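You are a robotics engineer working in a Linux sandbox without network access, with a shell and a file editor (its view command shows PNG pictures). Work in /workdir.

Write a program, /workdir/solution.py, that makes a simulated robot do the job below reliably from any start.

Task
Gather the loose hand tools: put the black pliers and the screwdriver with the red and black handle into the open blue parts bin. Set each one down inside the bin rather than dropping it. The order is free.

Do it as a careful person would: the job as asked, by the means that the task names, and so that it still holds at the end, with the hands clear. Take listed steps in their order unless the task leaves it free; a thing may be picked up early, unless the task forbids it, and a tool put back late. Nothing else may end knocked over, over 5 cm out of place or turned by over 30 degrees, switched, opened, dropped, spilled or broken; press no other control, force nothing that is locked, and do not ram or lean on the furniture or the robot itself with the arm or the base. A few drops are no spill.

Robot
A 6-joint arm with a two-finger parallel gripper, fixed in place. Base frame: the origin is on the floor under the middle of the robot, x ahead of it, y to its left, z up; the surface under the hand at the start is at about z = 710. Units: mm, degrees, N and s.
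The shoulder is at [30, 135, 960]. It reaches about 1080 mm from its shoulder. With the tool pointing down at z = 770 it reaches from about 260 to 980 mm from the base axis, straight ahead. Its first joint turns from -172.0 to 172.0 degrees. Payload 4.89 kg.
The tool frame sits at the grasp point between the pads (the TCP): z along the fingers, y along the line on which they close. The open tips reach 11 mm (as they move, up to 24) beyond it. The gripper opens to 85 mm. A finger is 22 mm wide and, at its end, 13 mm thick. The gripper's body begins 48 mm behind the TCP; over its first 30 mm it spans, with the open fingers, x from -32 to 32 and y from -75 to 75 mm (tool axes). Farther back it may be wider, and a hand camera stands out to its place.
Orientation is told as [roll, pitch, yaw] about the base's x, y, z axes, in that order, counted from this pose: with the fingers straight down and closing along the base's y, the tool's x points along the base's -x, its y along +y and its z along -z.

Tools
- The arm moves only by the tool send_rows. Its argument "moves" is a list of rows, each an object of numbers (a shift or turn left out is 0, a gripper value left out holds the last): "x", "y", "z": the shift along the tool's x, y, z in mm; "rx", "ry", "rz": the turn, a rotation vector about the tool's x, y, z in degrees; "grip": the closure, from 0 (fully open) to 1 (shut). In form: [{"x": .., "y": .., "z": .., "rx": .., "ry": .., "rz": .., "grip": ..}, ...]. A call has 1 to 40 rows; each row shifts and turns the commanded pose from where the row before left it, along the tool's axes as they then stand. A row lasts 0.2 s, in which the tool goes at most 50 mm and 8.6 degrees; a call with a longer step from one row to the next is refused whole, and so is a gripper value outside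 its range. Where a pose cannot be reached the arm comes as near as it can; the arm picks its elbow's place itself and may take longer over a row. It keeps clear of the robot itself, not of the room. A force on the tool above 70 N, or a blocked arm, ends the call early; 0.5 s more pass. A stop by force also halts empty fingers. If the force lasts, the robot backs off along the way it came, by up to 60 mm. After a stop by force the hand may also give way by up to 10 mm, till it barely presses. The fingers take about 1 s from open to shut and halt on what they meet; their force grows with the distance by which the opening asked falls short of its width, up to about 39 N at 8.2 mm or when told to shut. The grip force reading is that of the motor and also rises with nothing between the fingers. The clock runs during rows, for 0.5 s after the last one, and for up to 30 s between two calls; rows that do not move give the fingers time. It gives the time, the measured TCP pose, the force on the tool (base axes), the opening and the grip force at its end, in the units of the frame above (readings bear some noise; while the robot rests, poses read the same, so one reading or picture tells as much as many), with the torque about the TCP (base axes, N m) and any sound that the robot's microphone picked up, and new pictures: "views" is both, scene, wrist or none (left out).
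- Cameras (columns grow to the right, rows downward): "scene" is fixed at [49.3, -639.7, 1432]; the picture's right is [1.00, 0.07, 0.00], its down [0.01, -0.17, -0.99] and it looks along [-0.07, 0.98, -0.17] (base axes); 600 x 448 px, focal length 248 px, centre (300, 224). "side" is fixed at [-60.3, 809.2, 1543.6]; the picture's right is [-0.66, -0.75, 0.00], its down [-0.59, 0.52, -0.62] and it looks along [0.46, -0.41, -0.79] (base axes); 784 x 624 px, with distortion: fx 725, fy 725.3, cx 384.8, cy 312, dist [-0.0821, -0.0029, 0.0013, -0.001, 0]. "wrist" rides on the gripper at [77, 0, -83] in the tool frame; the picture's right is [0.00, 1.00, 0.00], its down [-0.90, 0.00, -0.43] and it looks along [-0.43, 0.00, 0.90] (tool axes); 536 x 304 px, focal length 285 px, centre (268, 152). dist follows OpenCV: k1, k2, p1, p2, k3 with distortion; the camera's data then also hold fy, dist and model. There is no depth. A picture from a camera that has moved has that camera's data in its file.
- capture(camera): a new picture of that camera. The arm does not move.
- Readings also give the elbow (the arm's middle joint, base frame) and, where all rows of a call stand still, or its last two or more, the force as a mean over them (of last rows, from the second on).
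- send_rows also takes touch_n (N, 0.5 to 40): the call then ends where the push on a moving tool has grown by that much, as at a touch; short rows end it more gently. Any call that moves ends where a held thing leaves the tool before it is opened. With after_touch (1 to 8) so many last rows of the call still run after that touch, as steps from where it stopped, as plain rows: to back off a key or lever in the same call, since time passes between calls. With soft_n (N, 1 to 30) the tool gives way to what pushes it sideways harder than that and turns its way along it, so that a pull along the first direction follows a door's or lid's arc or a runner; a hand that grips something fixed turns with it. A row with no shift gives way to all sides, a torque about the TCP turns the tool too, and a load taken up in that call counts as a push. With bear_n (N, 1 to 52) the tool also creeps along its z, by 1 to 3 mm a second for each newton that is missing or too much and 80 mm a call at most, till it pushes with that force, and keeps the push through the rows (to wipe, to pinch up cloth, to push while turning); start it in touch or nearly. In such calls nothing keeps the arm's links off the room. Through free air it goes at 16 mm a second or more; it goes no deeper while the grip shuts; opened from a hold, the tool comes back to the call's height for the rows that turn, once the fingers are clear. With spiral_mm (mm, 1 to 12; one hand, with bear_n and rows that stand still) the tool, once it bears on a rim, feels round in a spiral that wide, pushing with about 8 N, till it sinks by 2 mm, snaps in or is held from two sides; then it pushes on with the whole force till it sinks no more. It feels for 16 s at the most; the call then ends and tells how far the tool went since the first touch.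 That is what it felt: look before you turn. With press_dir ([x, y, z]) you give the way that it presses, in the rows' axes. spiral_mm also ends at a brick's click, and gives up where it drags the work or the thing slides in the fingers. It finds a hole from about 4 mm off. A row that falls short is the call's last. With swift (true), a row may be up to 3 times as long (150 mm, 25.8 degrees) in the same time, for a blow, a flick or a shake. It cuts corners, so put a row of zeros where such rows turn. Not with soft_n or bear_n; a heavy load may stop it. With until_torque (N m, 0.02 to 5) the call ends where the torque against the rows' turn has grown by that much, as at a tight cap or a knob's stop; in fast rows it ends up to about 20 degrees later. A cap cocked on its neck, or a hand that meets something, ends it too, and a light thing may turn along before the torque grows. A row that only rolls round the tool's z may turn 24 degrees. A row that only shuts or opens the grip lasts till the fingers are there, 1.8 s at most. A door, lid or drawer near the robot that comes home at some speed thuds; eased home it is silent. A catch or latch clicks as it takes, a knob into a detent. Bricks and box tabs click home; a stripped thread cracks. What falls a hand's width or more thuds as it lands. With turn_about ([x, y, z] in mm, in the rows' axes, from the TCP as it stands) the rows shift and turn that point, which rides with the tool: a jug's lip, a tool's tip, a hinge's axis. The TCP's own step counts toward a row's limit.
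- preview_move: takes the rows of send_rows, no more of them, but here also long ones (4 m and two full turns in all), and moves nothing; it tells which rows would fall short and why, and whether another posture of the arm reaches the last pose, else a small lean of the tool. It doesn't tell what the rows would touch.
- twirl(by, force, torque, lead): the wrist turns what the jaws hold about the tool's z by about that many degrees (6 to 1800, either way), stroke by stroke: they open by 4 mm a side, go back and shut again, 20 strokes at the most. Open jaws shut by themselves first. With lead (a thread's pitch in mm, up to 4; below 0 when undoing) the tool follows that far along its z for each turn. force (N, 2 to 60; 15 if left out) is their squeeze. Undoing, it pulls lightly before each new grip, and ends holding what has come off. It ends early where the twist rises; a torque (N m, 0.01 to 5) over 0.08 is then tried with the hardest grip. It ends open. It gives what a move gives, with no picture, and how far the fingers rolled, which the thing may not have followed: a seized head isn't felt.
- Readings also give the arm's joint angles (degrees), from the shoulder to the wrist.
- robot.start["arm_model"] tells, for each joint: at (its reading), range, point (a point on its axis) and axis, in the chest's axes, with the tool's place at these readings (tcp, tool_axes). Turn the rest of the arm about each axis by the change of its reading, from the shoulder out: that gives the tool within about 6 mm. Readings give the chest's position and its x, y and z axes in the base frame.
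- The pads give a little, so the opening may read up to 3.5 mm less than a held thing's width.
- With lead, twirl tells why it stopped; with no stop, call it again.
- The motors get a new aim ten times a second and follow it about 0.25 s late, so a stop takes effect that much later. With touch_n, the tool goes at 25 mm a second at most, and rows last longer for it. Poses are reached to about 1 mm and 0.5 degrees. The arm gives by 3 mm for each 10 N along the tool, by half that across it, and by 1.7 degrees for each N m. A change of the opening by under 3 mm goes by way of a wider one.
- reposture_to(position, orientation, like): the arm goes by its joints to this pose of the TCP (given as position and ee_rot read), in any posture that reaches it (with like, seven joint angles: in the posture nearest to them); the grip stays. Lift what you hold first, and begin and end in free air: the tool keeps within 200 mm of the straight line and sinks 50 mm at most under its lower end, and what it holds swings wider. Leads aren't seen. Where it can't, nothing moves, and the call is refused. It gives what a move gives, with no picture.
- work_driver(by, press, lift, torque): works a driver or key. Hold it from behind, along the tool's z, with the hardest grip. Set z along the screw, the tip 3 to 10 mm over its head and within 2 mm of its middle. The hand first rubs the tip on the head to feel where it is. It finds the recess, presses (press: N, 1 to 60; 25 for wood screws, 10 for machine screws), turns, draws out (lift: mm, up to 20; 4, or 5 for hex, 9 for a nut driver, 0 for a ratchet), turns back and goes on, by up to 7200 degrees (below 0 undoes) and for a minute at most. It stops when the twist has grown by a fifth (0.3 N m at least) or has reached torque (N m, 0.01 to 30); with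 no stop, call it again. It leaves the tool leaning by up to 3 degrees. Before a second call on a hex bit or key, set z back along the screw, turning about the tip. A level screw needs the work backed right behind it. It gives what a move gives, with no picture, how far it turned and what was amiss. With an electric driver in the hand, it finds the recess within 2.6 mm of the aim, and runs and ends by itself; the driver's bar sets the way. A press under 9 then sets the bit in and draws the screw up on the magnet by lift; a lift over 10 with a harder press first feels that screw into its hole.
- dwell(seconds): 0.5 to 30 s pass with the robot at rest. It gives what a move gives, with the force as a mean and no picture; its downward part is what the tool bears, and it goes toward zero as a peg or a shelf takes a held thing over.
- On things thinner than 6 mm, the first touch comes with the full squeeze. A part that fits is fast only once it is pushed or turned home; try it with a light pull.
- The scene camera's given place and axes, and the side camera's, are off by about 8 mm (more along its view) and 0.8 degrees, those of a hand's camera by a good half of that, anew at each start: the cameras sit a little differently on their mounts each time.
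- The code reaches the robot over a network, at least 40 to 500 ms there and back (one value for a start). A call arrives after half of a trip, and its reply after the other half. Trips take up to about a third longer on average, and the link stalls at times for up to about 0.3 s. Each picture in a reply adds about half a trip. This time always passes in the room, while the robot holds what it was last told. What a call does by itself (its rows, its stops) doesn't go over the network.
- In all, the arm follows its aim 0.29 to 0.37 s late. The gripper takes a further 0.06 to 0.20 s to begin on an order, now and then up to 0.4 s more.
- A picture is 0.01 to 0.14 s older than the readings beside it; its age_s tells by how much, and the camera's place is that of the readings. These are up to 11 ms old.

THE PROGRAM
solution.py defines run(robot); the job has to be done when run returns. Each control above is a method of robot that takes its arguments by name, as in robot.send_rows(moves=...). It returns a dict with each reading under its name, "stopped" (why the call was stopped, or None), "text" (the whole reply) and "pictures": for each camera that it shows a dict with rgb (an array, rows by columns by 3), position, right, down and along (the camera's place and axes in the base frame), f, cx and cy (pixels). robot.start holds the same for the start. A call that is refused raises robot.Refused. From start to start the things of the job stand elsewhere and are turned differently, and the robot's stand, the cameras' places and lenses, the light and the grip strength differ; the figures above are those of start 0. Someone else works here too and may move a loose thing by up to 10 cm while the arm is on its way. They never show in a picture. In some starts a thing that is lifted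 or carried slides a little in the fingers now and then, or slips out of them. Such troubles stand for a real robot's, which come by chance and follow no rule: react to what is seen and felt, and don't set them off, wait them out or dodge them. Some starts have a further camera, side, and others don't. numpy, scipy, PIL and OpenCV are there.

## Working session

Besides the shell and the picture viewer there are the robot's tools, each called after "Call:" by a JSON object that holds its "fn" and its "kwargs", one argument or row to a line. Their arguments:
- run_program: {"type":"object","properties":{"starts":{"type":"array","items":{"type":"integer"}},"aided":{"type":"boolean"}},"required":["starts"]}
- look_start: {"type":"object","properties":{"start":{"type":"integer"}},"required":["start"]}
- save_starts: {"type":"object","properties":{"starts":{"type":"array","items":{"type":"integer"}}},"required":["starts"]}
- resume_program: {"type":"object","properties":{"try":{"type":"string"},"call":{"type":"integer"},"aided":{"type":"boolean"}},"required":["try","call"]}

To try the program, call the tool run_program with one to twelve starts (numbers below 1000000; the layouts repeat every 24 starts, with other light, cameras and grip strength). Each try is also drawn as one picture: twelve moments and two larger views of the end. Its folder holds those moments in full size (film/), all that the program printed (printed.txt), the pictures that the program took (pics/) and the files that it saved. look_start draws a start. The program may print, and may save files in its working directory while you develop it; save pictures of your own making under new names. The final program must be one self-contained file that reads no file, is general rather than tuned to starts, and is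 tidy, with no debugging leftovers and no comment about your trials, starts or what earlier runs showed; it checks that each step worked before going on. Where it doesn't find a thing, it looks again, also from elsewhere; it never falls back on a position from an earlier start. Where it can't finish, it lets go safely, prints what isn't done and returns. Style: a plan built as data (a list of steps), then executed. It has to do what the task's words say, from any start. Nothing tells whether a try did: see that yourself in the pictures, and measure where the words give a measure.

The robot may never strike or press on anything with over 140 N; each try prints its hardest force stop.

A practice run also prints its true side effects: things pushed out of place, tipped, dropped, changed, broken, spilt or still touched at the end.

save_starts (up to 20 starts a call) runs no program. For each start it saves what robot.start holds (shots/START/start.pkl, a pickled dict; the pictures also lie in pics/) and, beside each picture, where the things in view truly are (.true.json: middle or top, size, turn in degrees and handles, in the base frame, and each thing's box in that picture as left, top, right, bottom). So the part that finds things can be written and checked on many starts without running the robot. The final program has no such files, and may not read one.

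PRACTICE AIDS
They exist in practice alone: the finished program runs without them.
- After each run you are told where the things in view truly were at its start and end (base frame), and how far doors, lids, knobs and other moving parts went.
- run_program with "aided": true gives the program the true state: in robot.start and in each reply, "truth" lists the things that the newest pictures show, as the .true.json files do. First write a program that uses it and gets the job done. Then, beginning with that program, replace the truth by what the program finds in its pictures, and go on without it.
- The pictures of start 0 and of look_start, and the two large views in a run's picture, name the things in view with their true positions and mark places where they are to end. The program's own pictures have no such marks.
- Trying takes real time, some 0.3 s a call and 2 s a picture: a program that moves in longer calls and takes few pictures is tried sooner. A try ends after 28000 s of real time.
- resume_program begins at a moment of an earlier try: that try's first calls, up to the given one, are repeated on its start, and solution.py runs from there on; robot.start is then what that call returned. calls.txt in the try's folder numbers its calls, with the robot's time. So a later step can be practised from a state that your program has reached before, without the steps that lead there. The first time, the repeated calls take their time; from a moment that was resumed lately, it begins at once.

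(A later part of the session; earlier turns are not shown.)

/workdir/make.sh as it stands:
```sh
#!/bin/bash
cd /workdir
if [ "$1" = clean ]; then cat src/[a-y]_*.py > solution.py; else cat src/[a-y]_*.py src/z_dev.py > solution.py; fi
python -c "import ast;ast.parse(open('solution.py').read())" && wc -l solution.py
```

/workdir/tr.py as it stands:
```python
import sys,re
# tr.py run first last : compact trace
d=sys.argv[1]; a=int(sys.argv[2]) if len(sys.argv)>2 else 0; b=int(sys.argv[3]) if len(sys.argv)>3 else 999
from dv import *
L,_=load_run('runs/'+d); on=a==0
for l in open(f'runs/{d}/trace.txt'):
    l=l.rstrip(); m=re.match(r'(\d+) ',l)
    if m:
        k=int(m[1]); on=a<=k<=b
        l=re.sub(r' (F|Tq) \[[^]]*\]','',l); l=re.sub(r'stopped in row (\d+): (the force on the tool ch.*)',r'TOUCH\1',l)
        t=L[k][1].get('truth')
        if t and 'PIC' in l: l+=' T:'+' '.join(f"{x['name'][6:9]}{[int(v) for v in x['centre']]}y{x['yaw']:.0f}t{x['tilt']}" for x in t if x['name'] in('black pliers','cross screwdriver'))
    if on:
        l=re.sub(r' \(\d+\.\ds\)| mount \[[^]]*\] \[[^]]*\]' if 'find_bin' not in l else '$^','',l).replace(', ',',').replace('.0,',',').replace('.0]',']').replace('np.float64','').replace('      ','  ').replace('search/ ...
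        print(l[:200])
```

Call:
{"fn": "run_program", "kwargs": {
  "starts": [86,91,92,93],
  "aided": true
}}

```text
start 86: the program ran to its end; ended at 852 s after 187 calls; force stops 0; side effects: none; picture: runs/023_start86/film.png
truly, at the start (base frame, mm): black pliers middle [642.0, 641.0, 717.0], turned -120.0 degrees; parts bin top [303.0, 732.0, 714.0], turned -16.0 degrees; cross screwdriver middle [408.0, 474.0, 725.0], turned 6.0 degrees; marker pen middle [163.0, 516.0, 719.0], turned -45.0 degrees; parts bin middle [303.0, 732.0, 772.0], turned -16.0 degrees
truly, at the end (base frame, mm): black pliers middle [338.0, 733.0, 721.0], turned 94.0 degrees; parts bin top [311.0, 738.0, 714.0], turned -16.0 degrees; cross screwdriver middle [278.0, 737.0, 722.0], turned 91.0 degrees; parts bin middle [311.0, 738.0, 772.0], turned -16.0 degrees; pliers handle middle [319.0, 739.0, 721.0], turned to 0.5 degrees (shut 0.0, open 30.0); marker pen middle [163.0, 516.0, 719.0], turned -45.0 degrees
truly, parts that move: pliers handle turns from 0 (shut) to 30 (open) degrees: -0 at the start, -0 to 0.6 on the way, 0.5 at the end; orange box lid turns from 0 (shut) to 120 (open) degrees: 2 at the start, 2 to 2 on the way, 2 at the end; black laptop lid turns from 0 (shut) to 105 (open) degrees: 107 at the start, 107 to 107 on the way, 107 at the end; space bar slides from 0 (shut) to 2 (open) mm: -0 at the start, -0 to -0 on the way, -0 at the end
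Trying to put the pair of pliers into the bin: it slipped out of the fingers.
INJECT pliers lean True
Trying to put the pair of pliers into the bin: injected.
Trying to put the pair of pliers into the bin: it slipped out of the fingers.
Trying to put the pair of pliers into the bin: it slipped out of the fingers.
Trying to put the screwdriver into the bin: it slipped out of the fingers.
INJECT screwdriver wall True
Trying to put the screwdriver into the bin: injected.
Trying to put the screwdriver into the bin: the fingers did not close on it.
INJECT screwdriver lean True
Trying to put the screwdriver into the bin: injected.
Done: pliers set down in the bin.
Done: screwdriver set down in the bin.

start 91: the program ran to its end; ended at 648 s after 140 calls; force stops 0; side effects: none; picture: runs/023_start91/film.png
truly, at the start (base frame, mm): black pliers middle [606.0, 605.0, 717.0], turned -120.0 degrees; parts bin top [322.0, 582.0, 714.0], turned -13.0 degrees; cross screwdriver middle [443.0, 259.0, 725.0], turned 107.0 degrees; space bar middle [678.0, 376.0, 731.0], slid to -0.0 (shut 0.0, open 2.0); black laptop middle [718.0, 360.0, 720.0], turned -60.0 degrees; black laptop lid middle [854.0, 439.0, 858.0], turned to 107.0 degrees (shut 0.0, open 105.0); laptop power button middle [864.0, 283.0, 731.0], slid to -0.0 (shut 0.0, open 2.0); laptop charging plug middle [663.0, 545.0, 722.0], turned 117.0 degrees; blue circuit board middle [650.0, 563.0, 714.0], turned 31.0 degrees
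truly, at the end (base frame, mm): black pliers middle [355.0, 579.0, 721.0], turned 98.0 degrees; parts bin top [322.0, 582.0, 714.0], turned -13.0 degrees; cross screwdriver middle [305.0, 589.0, 726.0], turned 87.0 degrees; parts bin middle [322.0, 582.0, 772.0], turned -13.0 degrees; pliers handle middle [334.0, 583.0, 721.0], turned to 2.3 degrees (shut 0.0, open 30.0); marker pen middle [127.0, 481.0, 719.0], turned -45.0 degrees; blue circuit board middle [650.0, 563.0, 714.0], turned 31.0 degrees; laptop charging plug middle [663.0, 545.0, 722.0], turned 117.0 degrees; cut cable tie middle [648.0, 751.0, 711.0]
truly, parts that move: space bar slides from 0 (shut) to 2 (open) mm: -0 at the start, -0 to -0 on the way, -0 at the end; black laptop lid turns from 0 (shut) to 105 (open) degrees: 107 at the start, 107 to 107 on the way, 107 at the end; laptop power button slides from 0 (shut) to 2 (open) mm: -0 at the start, -0 to -0 on the way, -0 at the end; pliers handle turns from 0 (shut) to 30 (open) degrees: -0 at the start, -0 to 3.4 on the way, 2.3 at the end; orange box lid turns from 0 (shut) to 120 (open) degrees: 2 at the start, 2 to 2 on the way, 2 at the end
INJECT pliers lean True
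Trying to put the pair of pliers into the bin: injected.
Trying to put the screwdriver into the bin: it is no longer where it was seen.
NO SHOVE
INJECT screwdriver marker True
Trying to put the screwdriver into the bin: injected.
INJECT screwdriver wall True
Trying to put the screwdriver into the bin: injected.
INJECT screwdriver lean True
Trying to put the screwdriver into the bin: injected.
Done: pliers set down in the bin.
Done: screwdriver set down in the bin.

start 92: the program ran to its end; ended at 603 s after 130 calls; force stops 0; side effects: none; picture: runs/023_start92/film.png
truly, at the start (base frame, mm): black pliers middle [606.0, 676.0, 717.0], turned -120.0 degrees; parts bin top [190.0, 744.0, 714.0], turned -102.0 degrees; cross screwdriver middle [368.0, 394.0, 725.0], turned -77.0 degrees; marker pen middle [127.0, 552.0, 719.0], turned -45.0 degrees; parts bin middle [190.0, 744.0, 772.0], turned -102.0 degrees; pliers handle middle [619.0, 660.0, 717.0], turned to -0.0 degrees (shut 0.0, open 30.0)
truly, at the end (base frame, mm): black pliers middle [190.0, 744.0, 721.0], turned -32.0 degrees; parts bin top [189.0, 744.0, 714.0], turned -102.0 degrees; cross screwdriver middle [178.0, 710.0, 726.0], turned -30.0 degrees; parts bin middle [189.0, 744.0, 772.0], turned -102.0 degrees; pliers handle middle [206.0, 756.0, 721.0], turned to 0.1 degrees (shut 0.0, open 30.0); marker pen middle [127.0, 552.0, 719.0], turned -45.0 degrees
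truly, parts that move: pliers handle turns from 0 (shut) to 30 (open) degrees: -0 at the start, -0 to 3.3 on the way, 0.1 at the end; black laptop lid turns from 0 (shut) to 105 (open) degrees: 107 at the start, 107 to 107 on the way, 107 at the end; space bar slides from 0 (shut) to 2 (open) mm: -0 at the start, -0 to -0 on the way, -0 at the end; orange box lid turns from 0 (shut) to 120 (open) degrees: 2 at the start, 2 to 2 on the way, 2 at the end
INJECT pliers lean True
Trying to put the pair of pliers into the bin: injected.
NO SHOVE
INJECT screwdriver marker True
Trying to put the screwdriver into the bin: injected.
INJECT screwdriver wall True
Trying to put the screwdriver into the bin: injected.
INJECT screwdriver lean True
Trying to put the screwdriver into the bin: injected.
Done: pliers set down in the bin.
Done: screwdriver set down in the bin.

start 93: the program ran to its end; ended at 829 s after 173 calls; force stops 0; side effects: marker was pushed out of place; picture: runs/023_start93/film.png
truly, at the start (base frame, mm): black pliers middle [606.0, 605.0, 717.0], turned -120.0 degrees; parts bin top [294.0, 833.0, 714.0], turned -32.0 degrees; cross screwdriver middle [304.0, 305.0, 725.0], turned 120.0 degrees; space bar middle [678.0, 376.0, 731.0], slid to -0.0 (shut 0.0, open 2.0); black laptop middle [718.0, 360.0, 720.0], turned -60.0 degrees; black laptop lid middle [854.0, 439.0, 858.0], turned to 107.0 degrees (shut 0.0, open 105.0)
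truly, at the end (base frame, mm): black pliers middle [301.0, 832.0, 721.0], turned 44.0 degrees; parts bin top [305.0, 819.0, 714.0], turned -24.0 degrees; cross screwdriver middle [309.0, 805.0, 734.0], turned 68.0 degrees; parts bin middle [305.0, 819.0, 772.0], turned -24.0 degrees; pliers handle middle [294.0, 850.0, 721.0], turned to 0.0 degrees (shut 0.0, open 30.0)
truly, parts that move: space bar slides from 0 (shut) to 2 (open) mm: -0 at the start, -0 to -0 on the way, -0 at the end; black laptop lid turns from 0 (shut) to 105 (open) degrees: 107 at the start, 107 to 107 on the way, 107 at the end; orange box lid turns from 0 (shut) to 120 (open) degrees: 2 at the start, 2 to 2 on the way, 2 at the end; pliers handle turns from 0 (shut) to 30 (open) degrees: -0 at the start, -0 to 0.4 on the way, 0 at the end
INJECT pliers lean True
Trying to put the pair of pliers into the bin: injected.
Trying to put the screwdriver into the bin: it is no longer where it was seen.
INJECT screwdriver marker True
Trying to put the screwdriver into the bin: injected.
Trying to put the screwdriver into the bin: the fingers did not come down beside it.
Trying to put the screwdriver into the bin: the fingers did not come down beside it.
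INJECT screwdriver wall True
Trying to put the screwdriver into the bin: injected.
INJECT screwdriver lean True
Trying to put the screwdriver into the bin: injected.
Done: pliers set down in the bin.
Done: screwdriver set down in the bin.
```

```bash
cd /workdir && ./make.sh
```

```text
1413 solution.py
```

Call:
{"fn": "run_program", "kwargs": {
  "starts": [100,101,102,103,104,105,106,107,108,109,110,111]
}}

```text
start 100: the program ran to its end; ended at 225 s after 47 calls; force stops 0; side effects: none; picture: runs/024_start100/film.png
truly, at the start (base frame, mm): black pliers middle [642.0, 570.0, 717.0], turned -120.0 degrees; cross screwdriver middle [374.0, 265.0, 725.0], turned -39.0 degrees; marker pen middle [163.0, 445.0, 719.0], turned -45.0 degrees; parts bin middle [330.0, 575.0, 772.0], turned 47.0 degrees
truly, at the end (base frame, mm): black pliers middle [325.0, 556.0, 721.0], turned 116.0 degrees; parts bin top [330.0, 575.0, 714.0], turned 47.0 degrees; cross screwdriver middle [350.0, 595.0, 729.0], turned 121.0 degrees; parts bin middle [330.0, 575.0, 772.0], turned 47.0 degrees; pliers handle middle [304.0, 553.0, 721.0], turned to 1.2 degrees (shut 0.0, open 30.0); marker pen middle [163.0, 445.0, 719.0], turned -45.0 degrees
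truly, parts that move: pliers handle turns from 0 (shut) to 30 (open) degrees: -0 at the start, -0 to 1.3 on the way, 1.2 at the end; black laptop lid turns from 0 (shut) to 105 (open) degrees: 107 at the start, 107 to 107 on the way, 107 at the end; orange box lid turns from 0 (shut) to 120 (open) degrees: 2 at the start, 2 to 2 on the way, 2 at the end; space bar slides from 0 (shut) to 2 (open) mm: -0 at the start, -0 to -0 on the way, -0 at the end
Done: pliers set down in the bin.
Done: screwdriver set down in the bin.

start 101: the program ran to its end; ended at 270 s after 61 calls; force stops 0; side effects: none; picture: runs/024_start101/film.png
truly, at the start (base frame, mm): black pliers middle [606.0, 676.0, 717.0], turned -120.0 degrees; parts bin top [240.0, 819.0, 714.0], turned -77.0 degrees; cross screwdriver middle [421.0, 701.0, 725.0], turned 59.0 degrees; marker pen middle [127.0, 552.0, 719.0], turned -45.0 degrees
truly, at the end (base frame, mm): black pliers middle [227.0, 835.0, 721.0], turned -8.0 degrees; parts bin top [240.0, 819.0, 714.0], turned -76.0 degrees; cross screwdriver middle [239.0, 794.0, 729.0], turned -2.0 degrees; parts bin middle [240.0, 819.0, 772.0], turned -76.0 degrees; pliers handle middle [237.0, 853.0, 721.0], turned to 1.1 degrees (shut 0.0, open 30.0); marker pen middle [127.0, 552.0, 719.0], turned -45.0 degrees
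truly, parts that move: pliers handle turns from 0 (shut) to 30 (open) degrees: -0 at the start, -0 to 1.3 on the way, 1.1 at the end; orange box lid turns from 0 (shut) to 120 (open) degrees: 2 at the start, 2 to 2 on the way, 2 at the end; black laptop lid turns from 0 (shut) to 105 (open) degrees: 107 at the start, 107 to 107 on the way, 107 at the end; space bar slides from 0 (shut) to 2 (open) mm: -0 at the start, -0 to -0 on the way, -0 at the end
Trying to put the screwdriver into the bin: it is no longer where it was seen.
Done: pliers set down in the bin.
Done: screwdriver set down in the bin.

start 102: the program ran to its end; ended at 239 s after 50 calls; force stops 0; side effects: none; picture: runs/024_start102/film.png
truly, at the start (base frame, mm): black pliers middle [642.0, 641.0, 717.0], turned -120.0 degrees; parts bin top [251.0, 788.0, 714.0], turned -69.0 degrees; cross screwdriver middle [413.0, 577.0, 725.0], turned 157.0 degrees; marker pen middle [163.0, 516.0, 719.0], turned -45.0 degrees; parts bin middle [251.0, 788.0, 772.0], turned -69.0 degrees
truly, at the end (base frame, mm): black pliers middle [231.0, 803.0, 721.0], turned 0.0 degrees; parts bin top [251.0, 788.0, 714.0], turned -69.0 degrees; cross screwdriver middle [257.0, 764.0, 729.0], turned 10.0 degrees; parts bin middle [251.0, 788.0, 772.0], turned -69.0 degrees; pliers handle middle [239.0, 822.0, 721.0], turned to 0.6 degrees (shut 0.0, open 30.0); marker pen middle [163.0, 516.0, 719.0], turned -45.0 degrees
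truly, parts that move: pliers handle turns from 0 (shut) to 30 (open) degrees: -0 at the start, -0 to 0.8 on the way, 0.6 at the end; black laptop lid turns from 0 (shut) to 105 (open) degrees: 107 at the start, 107 to 107 on the way, 107 at the end; space bar slides from 0 (shut) to 2 (open) mm: -0 at the start, -0 to -0 on the way, -0 at the end; orange box lid turns from 0 (shut) to 120 (open) degrees: 2 at the start, 2 to 2 on the way, 2 at the end
Done: pliers set down in the bin.
Done: screwdriver set down in the bin.

start 103: the program ran to its end; ended at 311 s after 62 calls; force stops 0; side effects: none; picture: runs/024_start103/film.png
truly, at the start (base frame, mm): black pliers middle [641.0, 570.0, 717.0], turned -120.0 degrees; parts bin top [462.0, 723.0, 714.0], turned -6.0 degrees; cross screwdriver middle [307.0, 242.0, 725.0], turned -13.0 degrees; space bar middle [714.0, 341.0, 731.0], slid to -0.0 (shut 0.0, open 2.0); black laptop middle [753.0, 325.0, 720.0], turned -60.0 degrees; laptop power button middle [899.0, 248.0, 731.0], slid to -0.0 (shut 0.0, open 2.0)
truly, at the end (base frame, mm): black pliers middle [442.0, 713.0, 721.0], turned 68.0 degrees; parts bin top [462.0, 723.0, 714.0], turned -6.0 degrees; cross screwdriver middle [484.0, 712.0, 729.0], turned 73.0 degrees; parts bin middle [462.0, 723.0, 772.0], turned -6.0 degrees; pliers handle middle [427.0, 727.0, 721.0], turned to 0.7 degrees (shut 0.0, open 30.0); orange box lid middle [694.0, 846.0, 766.0], turned to 2.0 degrees (shut 0.0, open 120.0); cut cable tie middle [683.0, 716.0, 711.0]; cut cable tie middle [699.0, 711.0, 711.0]; orange box middle [700.0, 849.0, 736.0], turned -59.0 degrees; blue circuit board middle [686.0, 528.0, 714.0], turned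 31.0 degrees; laptop charging cord middle [729.0, 601.0, 716.0]
truly, parts that move: space bar slides from 0 (shut) to 2 (open) mm: -0 at the start, -0 to -0 on the way, -0 at the end; laptop power button slides from 0 (shut) to 2 (open) mm: -0 at the start, -0 to -0 on the way, -0 at the end; orange box lid turns from 0 (shut) to 120 (open) degrees: 2 at the start, 2 to 2 on the way, 2 at the end; pliers handle turns from 0 (shut) to 30 (open) degrees: -0 at the start, -0 to 0.7 on the way, 0.7 at the end; black laptop lid turns from 0 (shut) to 105 (open) degrees: 107 at the start, 107 to 107 on the way, 107 at the end
Trying to put the screwdriver into the bin: it is no longer where it was seen.
Done: pliers set down in the bin.
Done: screwdriver set down in the bin.

start 104: the program ran to its end; ended at 223 s after 49 calls; force stops 0; side effects: none; picture: runs/024_start104/film.png
truly, at the start (base frame, mm): black pliers middle [677.0, 676.0, 717.0], turned -120.0 degrees; parts bin top [259.0, 784.0, 714.0], turned -10.0 degrees; cross screwdriver middle [334.0, 412.0, 725.0], turned 170.0 degrees; marker pen middle [198.0, 552.0, 719.0], turned -45.0 degrees; parts bin middle [259.0, 784.0, 772.0], turned -10.0 degrees
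truly, at the end (base frame, mm): black pliers middle [266.0, 795.0, 721.0], turned -75.0 degrees; parts bin top [259.0, 784.0, 714.0], turned -10.0 degrees; cross screwdriver middle [235.0, 779.0, 729.0], turned 85.0 degrees; parts bin middle [259.0, 784.0, 772.0], turned -10.0 degrees; pliers handle middle [285.0, 793.0, 721.0], turned to -0.0 degrees (shut 0.0, open 30.0); marker pen middle [198.0, 552.0, 719.0], turned -45.0 degrees
truly, parts that move: pliers handle turns from 0 (shut) to 30 (open) degrees: -0 at the start, -0 to 0.3 on the way, -0 at the end; black laptop lid turns from 0 (shut) to 105 (open) degrees: 107 at the start, 107 to 107 on the way, 107 at the end; space bar slides from 0 (shut) to 2 (open) mm: -0 at the start, -0 to -0 on the way, -0 at the end; orange box lid turns from 0 (shut) to 120 (open) degrees: 2 at the start, 2 to 2 on the way, 2 at the end
Done: pliers set down in the bin.
Done: screwdriver set down in the bin.

start 105: the program ran to its end; ended at 219 s after 46 calls; force stops 0; side effects: none; picture: runs/024_start105/film.png
truly, at the start (base frame, mm): black pliers middle [712.0, 641.0, 717.0], turned -120.0 degrees; parts bin top [397.0, 716.0, 714.0], turned -45.0 degrees; cross screwdriver middle [501.0, 512.0, 725.0], turned -176.0 degrees; marker pen middle [233.0, 516.0, 719.0], turned -45.0 degrees; parts bin middle [397.0, 716.0, 772.0], turned -45.0 degrees
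truly, at the end (base frame, mm): black pliers middle [376.0, 722.0, 721.0], turned 24.0 degrees; parts bin top [397.0, 716.0, 714.0], turned -45.0 degrees; cross screwdriver middle [403.0, 695.0, 729.0], turned 30.0 degrees; parts bin middle [397.0, 716.0, 772.0], turned -45.0 degrees; pliers handle middle [375.0, 742.0, 721.0], turned to 0.4 degrees (shut 0.0, open 30.0); marker pen middle [233.0, 516.0, 719.0], turned -45.0 degrees
truly, parts that move: pliers handle turns from 0 (shut) to 30 (open) degrees: -0 at the start, -0 to 0.5 on the way, 0.4 at the end; orange box lid turns from 0 (shut) to 120 (open) degrees: 2 at the start, 2 to 2 on the way, 2 at the end; black laptop lid turns from 0 (shut) to 105 (open) degrees: 107 at the start, 107 to 107 on the way, 107 at the end; space bar slides from 0 (shut) to 2 (open) mm: -0 at the start, -0 to -0 on the way, -0 at the end
Done: pliers set down in the bin.
Done: screwdriver set down in the bin.

start 106: the program ran to its end; ended at 228 s after 49 calls; force stops 0; side effects: none; picture: runs/024_start106/film.png
truly, at the start (base frame, mm): black pliers middle [606.0, 676.0, 717.0], turned -120.0 degrees; parts bin top [251.0, 814.0, 714.0], turned -141.0 degrees; cross screwdriver middle [450.0, 715.0, 725.0], turned -123.0 degrees; marker pen middle [127.0, 552.0, 719.0], turned -45.0 degrees
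truly, at the end (base frame, mm): black pliers middle [260.0, 836.0, 721.0], turned -71.0 degrees; parts bin top [251.0, 814.0, 714.0], turned -140.0 degrees; cross screwdriver middle [231.0, 812.0, 729.0], turned -66.0 degrees; parts bin middle [251.0, 814.0, 772.0], turned -140.0 degrees; pliers handle middle [280.0, 835.0, 721.0], turned to 0.6 degrees (shut 0.0, open 30.0); marker pen middle [127.0, 552.0, 719.0], turned -45.0 degrees
truly, parts that move: pliers handle turns from 0 (shut) to 30 (open) degrees: -0 at the start, -0 to 0.6 on the way, 0.6 at the end; black laptop lid turns from 0 (shut) to 105 (open) degrees: 107 at the start, 107 to 107 on the way, 107 at the end; space bar slides from 0 (shut) to 2 (open) mm: -0 at the start, -0 to -0 on the way, -0 at the end; orange box lid turns from 0 (shut) to 120 (open) degrees: 2 at the start, 2 to 2 on the way, 2 at the end
Done: pliers set down in the bin.
Done: screwdriver set down in the bin.

start 107: the program ran to its end; ended at 269 s after 56 calls; force stops 0; side effects: none; picture: runs/024_start107/film.png
truly, at the start (base frame, mm): black pliers middle [606.0, 605.0, 717.0], turned -120.0 degrees; parts bin top [185.0, 725.0, 714.0], turned 75.0 degrees; cross screwdriver middle [280.0, 403.0, 725.0], turned -165.0 degrees; marker pen middle [127.0, 481.0, 719.0], turned -45.0 degrees; parts bin middle [185.0, 725.0, 772.0], turned 75.0 degrees
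truly, at the end (base frame, mm): black pliers middle [191.0, 704.0, 721.0], turned 145.0 degrees; parts bin top [185.0, 725.0, 714.0], turned 75.0 degrees; cross screwdriver middle [202.0, 741.0, 729.0], turned 148.0 degrees; parts bin middle [185.0, 725.0, 772.0], turned 75.0 degrees; pliers handle middle [175.0, 693.0, 721.0], turned to 0.1 degrees (shut 0.0, open 30.0); marker pen middle [127.0, 481.0, 719.0], turned -45.0 degrees
truly, parts that move: pliers handle turns from 0 (shut) to 30 (open) degrees: -0 at the start, -0 to 0.5 on the way, 0.1 at the end; black laptop lid turns from 0 (shut) to 105 (open) degrees: 107 at the start, 107 to 107 on the way, 107 at the end; space bar slides from 0 (shut) to 2 (open) mm: -0 at the start, -0 to -0 on the way, -0 at the end; orange box lid turns from 0 (shut) to 120 (open) degrees: 2 at the start, 2 to 2 on the way, 2 at the end
Trying to put the screwdriver into the bin: it is no longer where it was seen.
Done: pliers set down in the bin.
Done: screwdriver set down in the bin.

start 108: the program ran to its end; ended at 310 s after 75 calls; force stops 0; side effects: none; picture: runs/024_start108/film.png
truly, at the start (base frame, mm): black pliers middle [677.0, 676.0, 717.0], turned -120.0 degrees; parts bin top [434.0, 724.0, 714.0], turned -121.0 degrees; cross screwdriver middle [468.0, 345.0, 725.0], turned 74.0 degrees; marker pen middle [198.0, 552.0, 719.0], turned -45.0 degrees; parts bin middle [434.0, 724.0, 772.0], turned -121.0 degrees
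truly, at the end (base frame, mm): black pliers middle [398.0, 705.0, 721.0], turned -15.0 degrees; parts bin top [434.0, 724.0, 714.0], turned -121.0 degrees; cross screwdriver middle [435.0, 741.0, 729.0], turned -29.0 degrees; parts bin middle [434.0, 724.0, 772.0], turned -121.0 degrees; pliers handle middle [410.0, 721.0, 721.0], turned to 0.0 degrees (shut 0.0, open 30.0); marker pen middle [198.0, 552.0, 719.0], turned -45.0 degrees; cut cable tie middle [719.0, 822.0, 711.0]
truly, parts that move: pliers handle turns from 0 (shut) to 30 (open) degrees: -0 at the start, -0 to 6.4 on the way, 0 at the end; space bar slides from 0 (shut) to 2 (open) mm: -0 at the start, -0 to -0 on the way, -0 at the end; black laptop lid turns from 0 (shut) to 105 (open) degrees: 107 at the start, 107 to 107 on the way, 107 at the end; orange box lid turns from 0 (shut) to 120 (open) degrees: 2 at the start, 2 to 2 on the way, 2 at the end
Trying to put the pair of pliers into the bin: it slipped out of the fingers.
Trying to put the pair of pliers into the bin: it slipped out of the fingers.
Done: pliers set down in the bin.
Done: screwdriver set down in the bin.

start 109: the program ran to its end; ended at 257 s after 52 calls; force stops 0; side effects: none; picture: runs/024_start109/film.png
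truly, at the start (base frame, mm): black pliers middle [606.0, 676.0, 717.0], turned -120.0 degrees; parts bin top [275.0, 862.0, 714.0], turned -174.0 degrees; cross screwdriver middle [318.0, 420.0, 725.0], turned -3.0 degrees; space bar middle [678.0, 447.0, 731.0], slid to -0.0 (shut 0.0, open 2.0); black laptop middle [718.0, 431.0, 720.0], turned -60.0 degrees; laptop power button middle [864.0, 353.0, 731.0], slid to -0.0 (shut 0.0, open 2.0); black wire middle [789.0, -49.0, 712.0]
truly, at the end (base frame, mm): black pliers middle [269.0, 848.0, 721.0], turned 119.0 degrees; parts bin top [275.0, 862.0, 714.0], turned -174.0 degrees; cross screwdriver middle [296.0, 872.0, 729.0], turned -80.0 degrees; parts bin middle [275.0, 862.0, 772.0], turned -174.0 degrees; pliers handle middle [249.0, 845.0, 721.0], turned to -0.0 degrees (shut 0.0, open 30.0); marker pen middle [127.0, 552.0, 719.0], turned -45.0 degrees
truly, parts that move: space bar slides from 0 (shut) to 2 (open) mm: -0 at the start, -0 to -0 on the way, -0 at the end; laptop power button slides from 0 (shut) to 2 (open) mm: -0 at the start, -0 to -0 on the way, -0 at the end; orange box lid turns from 0 (shut) to 120 (open) degrees: 2 at the start, 2 to 2 on the way, 2 at the end; pliers handle turns from 0 (shut) to 30 (open) degrees: -0 at the start, -0 to 0.4 on the way, -0 at the end; black laptop lid turns from 0 (shut) to 105 (open) degrees: 107 at the start, 107 to 107 on the way, 107 at the end
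Done: pliers set down in the bin.
Done: screwdriver set down in the bin.

start 110: the program ran to its end; ended at 608 s after 108 calls; force stops 0; side effects: parts bin was pushed out of place; picture: runs/024_start110/film.png
truly, at the start (base frame, mm): black pliers middle [642.0, 641.0, 717.0], turned -120.0 degrees; parts bin top [303.0, 732.0, 714.0], turned -16.0 degrees; cross screwdriver middle [408.0, 474.0, 725.0], turned 6.0 degrees; marker pen middle [163.0, 516.0, 719.0], turned -45.0 degrees; parts bin middle [303.0, 732.0, 772.0], turned -16.0 degrees
truly, at the end (base frame, mm): black pliers middle [442.0, 695.0, 721.0], turned -103.0 degrees; parts bin top [429.0, 686.0, 714.0], turned -36.0 degrees; cross screwdriver middle [408.0, 688.0, 724.0], turned 62.0 degrees; parts bin middle [429.0, 686.0, 772.0], turned -36.0 degrees; pliers handle middle [458.0, 684.0, 721.0], turned to 0.0 degrees (shut 0.0, open 30.0); cut cable tie middle [684.0, 786.0, 711.0]; marker pen middle [163.0, 516.0, 719.0], turned -45.0 degrees; cut cable tie middle [699.0, 782.0, 711.0]; orange box lid middle [695.0, 916.0, 766.0], turned to 2.0 degrees (shut 0.0, open 120.0); blue circuit board middle [686.0, 598.0, 714.0], turned 31.0 degrees; laptop charging plug middle [698.0, 581.0, 722.0], turned 117.0 degrees; laptop charging cord middle [729.0, 672.0, 716.0]
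truly, parts that move: pliers handle turns from 0 (shut) to 30 (open) degrees: -0 at the start, -0 to 1 on the way, 0 at the end; orange box lid turns from 0 (shut) to 120 (open) degrees: 2 at the start, 2 to 2 on the way, 2 at the end; black laptop lid turns from 0 (shut) to 105 (open) degrees: 107 at the start, 107 to 107 on the way, 107 at the end; space bar slides from 0 (shut) to 2 (open) mm: -0 at the start, -0 to -0 on the way, -0 at the end
Trying to put the screwdriver into the bin: it slipped out of the fingers.
Trying to put the screwdriver into the bin: it slipped out of the fingers.
Done: pliers set down in the bin.
Done: screwdriver set down in the bin.

start 111: the program ran to its end; ended at 231 s after 49 calls; force stops 0; side effects: none; picture: runs/024_start111/film.png
truly, at the start (base frame, mm): black pliers middle [642.0, 641.0, 717.0], turned -120.0 degrees; parts bin top [240.0, 776.0, 714.0], turned -73.0 degrees; cross screwdriver middle [314.0, 433.0, 725.0], turned 79.0 degrees; space bar middle [714.0, 411.0, 731.0], slid to -0.0 (shut 0.0, open 2.0); marker pen middle [163.0, 516.0, 719.0], turned -45.0 degrees
truly, at the end (base frame, mm): black pliers middle [226.0, 796.0, 721.0], turned 2.0 degrees; parts bin top [240.0, 776.0, 714.0], turned -73.0 degrees; cross screwdriver middle [242.0, 761.0, 729.0], turned 8.0 degrees; parts bin middle [240.0, 776.0, 772.0], turned -73.0 degrees; pliers handle middle [232.0, 815.0, 721.0], turned to 0.3 degrees (shut 0.0, open 30.0); marker pen middle [163.0, 516.0, 719.0], turned -45.0 degrees
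truly, parts that move: space bar slides from 0 (shut) to 2 (open) mm: -0 at the start, -0 to -0 on the way, -0 at the end; pliers handle turns from 0 (shut) to 30 (open) degrees: -0 at the start, -0 to 1.3 on the way, 0.3 at the end; black laptop lid turns from 0 (shut) to 105 (open) degrees: 107 at the start, 107 to 107 on the way, 107 at the end; orange box lid turns from 0 (shut) to 120 (open) degrees: 2 at the start, 2 to 2 on the way, 2 at the end
Done: pliers set down in the bin.
Done: screwdriver set down in the bin.
```

```bash
cd /workdir && python tr.py 024_start110 34 108 | grep -v "^  *\(spot_\|fit_tool\)" | cut -c1-190
```

```text
34 reach_for 172.5 err [-0.5,-1.3,0] [359.9,469.2,782.4] [0,0.1,-174.5] gap 47.7 0.1 j -142.0
35 reach_for/feel_down 175.6 err [-0.2,-1.6,0.4] [360.2,469.2,739.3] [0,0.1,-174.5] gap 47.7 0.0 j -142.0
36 reach_for/feel_down 178.0 err [-0.3,-1.3,0] [360,469.7,731.3] [0,0,-174.5] gap 47.7 0.0 j -142.0  TOUCH8
37 reach_for 179.7 err [-0.2,-1.1,0.3] [360.1,470,737.2] [0,0.1,-174.5] gap 47.7 0.1 j -142.0 PIC
38 pick_up/set_gap 181.6 err [-0.2,-1.1,0.3] [360.1,470,737.2] [0,0.1,-174.5] gap 33.1 30.4 j -142.0
39 pick_up 184.1 err [0,0,0] [360.2,469.3,827.6] [0.1,0,-174.5] gap 0.2 19.3 j -142.0 PIC stopped in row 9: the held thing left the tool; the commande
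RECOVER <run_path>.Slip: it slipped out of the fingers
40 recover/recover/rise 186.2 err [0,0,0.9] [360.2,469.3,888.7] [0,0.1,-174.5] gap 0.2 18.6 j -142.0
41 find_tool/look/rise 188.5 err [0,0.1,1.2] [360.2,469.4,1010.6] [0,0.1,-174.5] gap 0.2 19.2 j -142.0
42 find_tool/look 193.9 err [-0.2,0.3,0.5] [386.6,511.1,1009.6] [-0.2,16.9,57.6] gap 85.4 0.1 j -11.1 PIC
  best_grasp (-48,0) sk 180 op 48 [-48,0,11.5] [0,0,180] cost 1.1
43 reach_for/travel 202.5 err [0.9,0.2,0.3] [358.2,473.3,887.4] [-0.1,0.1,-174.2] gap 48.4 0.1 j -141.9
44 reach_for 208.0 err [0.8,0.5,0] [357.7,473.6,782.3] [-0.1,0.1,-174.2] gap 48.4 0.1 j -141.9 PIC
45 reach_for 209.9 err [0.2,0.4,0.3] [356.6,473.8,782.5] [-0.1,0.1,-174.2] gap 48.4 0.0 j -141.8
46 reach_for/feel_down 213.0 err [0,0.3,0] [356.6,473.7,738.7] [-0.1,0.1,-174.2] gap 48.4 0.1 j -141.8
47 reach_for/feel_down 215.4 err [-0,1.4,0] [356.7,474.7,731.3] [-0.1,0.1,-174.2] gap 48.4 0.1 j -141.7  TOUCH8
48 reach_for 217.2 err [-0.3,0.8,0.3] [356.5,473.7,737.2] [-0.1,0.1,-174.2] gap 48.5 0.1 j -141.8 PIC
49 pick_up/set_gap 219.4 err [-0.4,0.7,0.3] [356.4,473.6,737.2] [-0.1,0.1,-174.2] gap 33.2 29.8 j -141.8
50 pick_up 222.9 err [0.1,0.3,-0.6] [356.9,473.2,887] [-0.1,0,-174.2] gap 33.4 29.6 j -141.8 PIC
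  best_placement tool [4,-24,18.8] [15,7,-175] hand [50.4,-16.1,35.4] [-15,-6.2,5.1] cost 2.2
51 set_down/line_up/carry 238.0 err [0.7,0.3,0.4] [274.1,687,888.3] [-14.8,-5.8,-100.9] gap 31.6 30.0 j 158.5 PIC
  fit_bin [303.3,731.7,709.8] [0,0,-106] sup 1.00 ov 0.99
  best_placement tool [4,-25,18.8] [15,7,-175] hand [50,-17.9,37.8] [-14.8,-3.9,3] cost 2.2
52 set_down/line_up 244.5 err [0.4,0.4,1.2] [272.5,688.6,888.9] [-14.8,-3.7,-103.1] gap 31.6 30.3 j 160.4
53 set_down/feel_down 250.7 err [1.7,-0.5,0] [273.7,687.7,770.2] [-14.8,-3.6,-102.9] gap 31.6 29.9 j 160.1  TOUCH27
54 set_down/find_bin/look/rise 254.0 err [1.4,-1.6,-0.2] [273.4,686.6,1009.6] [-14.6,-3.8,-102.9] gap 31.6 29.4 j 160.2
55 set_down/find_bin/look 262.6 err [1.1,-0.6,0.8] [264.6,762.3,1010.6] [-0.3,17.1,141.4] gap 31.6 30.0 j -70.5 PIC
56 set_down/find_bin/look 268.9 err [1.6,-1.4,1.1] [352.1,731.3,1032.3] [0,16.9,1.6] gap 31.6 30.3 j 51.4 PIC
57 set_down/find_bin/look 275.0 err [2.1,-1.8,1.2] [264.4,760.4,1032.1] [-0.3,17.2,141.1] gap 31.6 30.0 j -70.2 PIC
  fit_bin [303.1,732.5,709.8] [0,0,-106.1] sup 0.99 ov 0.94
  best_placement tool [4,-25,18.8] [15,7,-175] hand [50,-17.9,37.8] [-14.8,-3.9,3] cost 2.2
58 set_down/line_up/carry 289.3 err [1.4,-1.2,0.8] [272,689.5,887.7] [-15,-3.7,-102.8] gap 31.6 29.4 j 160.2 PIC
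  fit_bin [300,733.4,709.8] [0,0,-106.6] sup 0.05 ov 0.71
59 set_down/line_up/find_bin/look/rise 292.3 err [2.1,-1.1,0.2] [272.7,689.6,1009.1] [-14.8,-3.8,-103] gap 31.6 30.0 j 160.4
60 set_down/line_up/find_bin/look 300.9 err [2.1,-1.4,0.5] [264.7,762.9,1009.7] [-0.2,16.9,141.4] gap 31.6 29.2 j -70.6 PIC
61 set_down/line_up/find_bin/look 307.2 err [1.8,-1.8,0.7] [394.5,715.6,1031.6] [0.4,16.9,-1.9] gap 31.6 29.5 j 51.7 PIC
62 set_down/line_up/find_bin/look 313.3 err [2.9,-1.4,1.2] [309.5,750.5,1032.1] [-0.2,17,137.9] gap 31.6 29.7 j -70.4 PIC
  fit_bin [344.3,719.3,709.8] [0,0,-109.3] sup 0.99 ov 0.94
  best_placement tool [4,-27,20.4] [15,0,-175] hand [51.9,-18.9,36.3] [-15.6,15.1,-0.2] cost 2.4
63 set_down/line_up/carry 325.7 err [2.5,-1.9,0.8] [309.4,676.1,887.7] [-15.5,15.1,-109.7] gap 31.6 29.9 j 161.7 PIC
  fit_bin [344.2,719.3,709.8] [0,0,-109.3] sup 1.00 ov 0.96
  best_placement tool [5,-31,19.5] [15,0,-170] hand [51.7,-18.2,37.3] [-15.7,16.4,4.3] cost 1.5
64 set_down/line_up 332.0 err [2.6,-1.7,0.5] [310.2,676.4,887.5] [-15.5,16.8,-105.3] gap 31.6 29.7 j 156.7
65 set_down/feel_down 338.3 err [3.7,-2.2,0] [311.2,675.9,765.3] [-15.5,16.8,-105.1] gap 31.6 30.3 j 156.4  TOUCH27
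66 set_down/find_bin/look/rise 341.6 err [2.4,-2.4,1.1] [309.9,675.7,1010.9] [-15.6,16.9,-105.1] gap 31.6 29.5 j 156.5
67 set_down/find_bin/look 350.4 err [2.3,-2.8,1.3] [306.8,751.4,1010.6] [-0.2,17.2,137.9] gap 31.6 29.8 j -70.1 PIC
68 set_down/find_bin/look 356.8 err [2.6,-2.8,1.7] [393,715.4,1032.4] [0.3,16.9,-1.5] gap 31.6 29.9 j 51.4 PIC
69 set_down/find_bin/look 362.9 err [2.7,-2.8,2] [306.8,749.7,1032.3] [-0.3,16.9,138] gap 31.6 29.5 j -70.4 PIC
  fit_bin [344.4,719.3,709.8] [0,0,-109.3] sup 0.99 ov 0.94
  best_placement tool [5,-31,19.5] [15,0,-170] hand [51.7,-18.2,37.3] [-15.7,16.4,4.3] cost 1.5
70 set_down/line_up/carry 376.6 err [3.1,-1.9,1.1] [310.6,677.2,887.4] [-15.7,16.6,-105] gap 31.6 30.1 j 156.3 PIC
  fit_bin [344.4,719.3,709.8] [0,0,-109.3] sup 0.00 ov 0.77
71 set_down/line_up/find_bin/look/rise 379.8 err [2.8,-2.4,1.6] [310.3,676.7,1010] [-15.7,16.6,-105] gap 31.6 29.6 j 156.3
72 set_down/line_up/find_bin/look 388.6 err [2.8,-2.6,1.6] [307.5,751.8,1009.9] [-0.3,17.1,138.3] gap 31.6 30.0 j -70.6 PIC
73 set_down/line_up/find_bin/look 394.9 err [3.4,-3,1.6] [422.6,703.4,1031.6] [0.1,17,-4.1] gap 31.6 29.8 j 51.7 PIC
74 set_down/line_up/find_bin/look 401.1 err [4.3,-2.7,1.5] [338.4,741.4,1031.4] [-0.3,17.3,135.6] gap 31.6 30.0 j -70.2 PIC
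  fit_bin [372.8,709.1,709.8] [0,0,-115] sup 0.97 ov 0.95
  best_placement tool [4,-28,19.5] [15,0,-175] hand [47.9,-18.4,37.8] [-15.6,15.8,0.1] cost 1.5
75 set_down/line_up/carry 413.9 err [3.9,-2,1.5] [336.2,674.1,887.8] [-15.8,16.1,-114.9] gap 31.6 29.8 j 165.3 PIC
  fit_bin [360.6,715.9,709.8] [0,0,-118.9] sup 0.35 ov 0.55
76 set_down/line_up/find_bin/look/rise 418.1 err [4.3,-2.7,1.3] [336.6,673.4,1009.5] [-15.7,16.1,-115] gap 31.6 29.9 j 165.4
77 set_down/line_up/find_bin/look 426.9 err [3.5,-2.8,2] [336.8,743.1,1010.3] [-0.3,17.1,135.8] gap 31.6 29.8 j -70.3 PIC
78 set_down/line_up/find_bin/look 433.1 err [3.8,-3.9,2] [458.8,684.3,1031.8] [0.1,16.8,-7.1] gap 31.6 29.3 j 51.8 PIC
79 set_down/line_up/find_bin/look 439.3 err [4.5,-3.3,1.9] [376.7,727.3,1031.6] [-0.1,16.9,132.8] gap 31.6 30.0 j -70.5 PIC
  fit_bin [409.6,693.6,709.8] [0,0,-118.9] sup 0.98 ov 0.95
  best_placement tool [9,-32,30.6] [15,14,-170] hand [52.5,-19.3,55.4] [-16.5,26.7,-0.5] cost 14.0
80 set_down/line_up/carry 450.4 err [3.9,-2.8,1.9] [367.2,657.3,887.9] [-16.7,27.3,-119.5] gap 31.6 29.7 j 166.7
81 set_down/line_up/carry 451.5 err [3.9,-2.8,1.7] [367.2,657.3,887.7] [-16.7,27.2,-119.5] gap 31.6 29.8 j 166.7 PIC
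  fit_bin [425.8,682.1,709.8] [0,0,-125.6] sup 0.20 ov 1.00
82 set_down/line_up/find_bin/look/rise 456.4 err [3.7,-2.5,1.7] [367,657.6,1009.7] [-16.4,26.8,-119.7] gap 31.6 30.0 j 167.2
83 set_down/line_up/find_bin/look 465.4 err [3.8,-3.1,2] [375.7,729.3,1010] [0,17.1,132.6] gap 31.6 29.6 j -70.0 PIC
84 set_down/line_up/find_bin/look 471.7 err [3.9,-3.6,2.1] [477.1,677.4,1031.7] [0.2,17,-8.5] gap 31.6 30.1 j 51.8 PIC
85 set_down/line_up/find_bin/look 477.8 err [4.8,-3.9,2.7] [396.3,721.3,1032.2] [-0.1,17,131.1] gap 31.6 29.4 j -70.1 PIC
  fit_bin [428.8,685.7,709.8] [0,0,-125.7] sup 0.99 ov 0.95
  best_placement tool [10,-32,30.6] [15,14,-165] hand [51.9,-17.1,49.5] [-15.6,23.3,4] cost 14.0
86 set_down/line_up/carry 482.8 err [0,0,0] [393.8,704.8,1006.7] [-8.6,-0.4,68.9] gap 0.2 22.2 j -11.6  stopped in row 12: the held thing left the tool; the command
RECOVER <run_path>.Slip: it slipped out of the fingers
87 find_tool/look/rise 484.4 err [0.1,0.2,-0.6] [393.9,705,1009.2] [-8.6,-0.3,68.9] gap 0.2 22.4 j -11.6
88 find_tool/look 487.9 err [-0.1,-0.4,-0.5] [359,739.4,1009.5] [0.1,17.2,134.8] gap 85.1 0.0 j -70.8 PIC
  fit_bin [429.1,686,709.8] [0,0,-125.7] sup 0.97 ov 0.95
  fit_bin [429.1,686,709.8] [0,0,-125.7] sup 0.97 ov 0.95
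  best_grasp (-48,0) sk 180 op 48 [-46.7,1.3,14.8] [5,-5,180] cost 11.2
89 reach_for/travel 512.3 err [-0.2,-1,0.1] [460.6,737.5,888.2] [4.9,-5.1,58.8] gap 48.0 0.0 j -8.2
90 reach_for 517.6 err [-0.5,0.7,0.1] [460.4,739.5,790.5] [4.9,-5.1,58.8] gap 48.0 0.0 j -8.1 PIC
91 reach_for 520.1 err [-0.2,-0.1,0] [455.5,732.5,799.3] [5,-6.3,58.3] gap 48.0 0.0 j -7.7
92 reach_for/feel_down 523.2 err [-0.1,-1.1,0.7] [455.6,731.5,757.1] [5,-6.3,58.3] gap 48.0 0.0 j -7.7
93 reach_for/feel_down 527.1 err [-0,-0.3,0.8] [455.6,732.8,738.9] [4.9,-6.3,58.3] gap 48.0 0.0 j -7.6
94 reach_for 529.4 err [-0.3,-0.1,0.5] [455.3,732.9,753.2] [5,-6.3,58.3] gap 48.0 0.1 j -7.6 PIC
95 pick_up/set_gap 531.6 err [-0.5,-0.4,0.5] [455.1,732.6,753.2] [5.2,-6.6,58.3] gap 33.5 29.9 j -7.7
96 pick_up 535.0 err [-0.5,0.5,0.1] [450.5,727.2,887.4] [5.2,-6.7,58.3] gap 33.5 30.0 j -7.7 PIC
  best_placement tool [8,-23,22.2] [15,7,-165] hand [49.2,-10.6,34] [-10,-13.2,14.8] cost 4.9
97 set_down/line_up/carry 549.0 err [-0.7,0.2,1] [391.5,652.4,888.4] [-10,-13.1,-110.7] gap 33.5 29.3 j 161.8 PIC
  fit_bin [428.2,685,709.8] [0,0,-125.8] sup 0.96 ov 0.96
  best_placement tool [6,-20,20.2] [15,7,-170] hand [48.7,-11.2,34] [-10,-14.1,9.7] cost 2.9
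98 set_down/line_up 558.3 err [-0.6,0.3,0.8] [390.6,652.2,888] [-10.1,-14.2,-116.1] gap 33.5 30.0 j 166.7
99 set_down/feel_down 565.0 err [-0.4,1,0] [390.8,652.9,756] [-10.1,-14.1,-116.1] gap 33.5 30.2 j 166.8  TOUCH30
100 set_down/rests_in_bin/view 566.3 err [-0.4,1,0.1] [390.8,652.9,756.1] [-10.1,-14.1,-116.1] gap 33.5 29.6 j 166.8 PIC
101 set_down/let_go/set_gap 570.7 err [-0.4,1,0.2] [390.8,652.9,756.2] [-10,-14.1,-116.1] gap 40.8 0.0 j 166.8
102 set_down/let_go/rise 574.2 err [-0.8,-0.9,-0.8] [390.4,651,1008.9] [-10.1,-14.1,-116] gap 40.8 0.0 j 166.7
103 find_tool/look 582.8 err [-0.8,-0.2,0.5] [395.1,721.5,1010.5] [-0.3,16.7,131.9] gap 84.8 0.1 j -71.0 PIC
  fit_bin [429.1,685.9,709.8] [0,0,-125.7] sup 0.99 ov 0.95
  fit_bin [429.1,685.9,709.8] [0,0,-125.7] sup 0.99 ov 0.95
104 find_tool/look 588.5 err [0.4,-1,0.9] [265.6,762.1,1010.6] [-0.3,16.8,141.6] gap 84.8 0.1 j -70.9 PIC
  fit_bin [429.1,685.8,709.8] [0,0,-125.8] sup 0.85 ov 0.75
105 find_tool/identify/find_bin/look 591.0 err [-1.3,-0.5,1.5] [395.2,722.6,1010.9] [-0.1,16.7,132.1] gap 84.8 0.1 j -71.2 PIC
106 find_tool/identify/find_bin/look 597.4 err [-0.4,-0.7,0.6] [476.8,677.4,1031.2] [0.2,17.2,-7.9] gap 84.8 0.1 j 51.1 PIC
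107 find_tool/identify/find_bin/look 603.5 err [-0.2,-1.3,0.4] [395.1,720.8,1031.1] [-0.1,16.7,131.9] gap 84.8 0.0 j -71.0 PIC
  fit_bin [428.9,685.9,709.8] [0,0,-125.7] sup 0.99 ov 0.96
108 find_tool/look 608.1 err [0,-1.9,0.7] [396.5,721.7,1009.9] [-0.1,16.7,131.9] gap 84.8 0.1 j -71.0 PIC
  fit_bin [428.9,686,709.8] [0,0,-125.7] sup 0.99 ov 0.94
```

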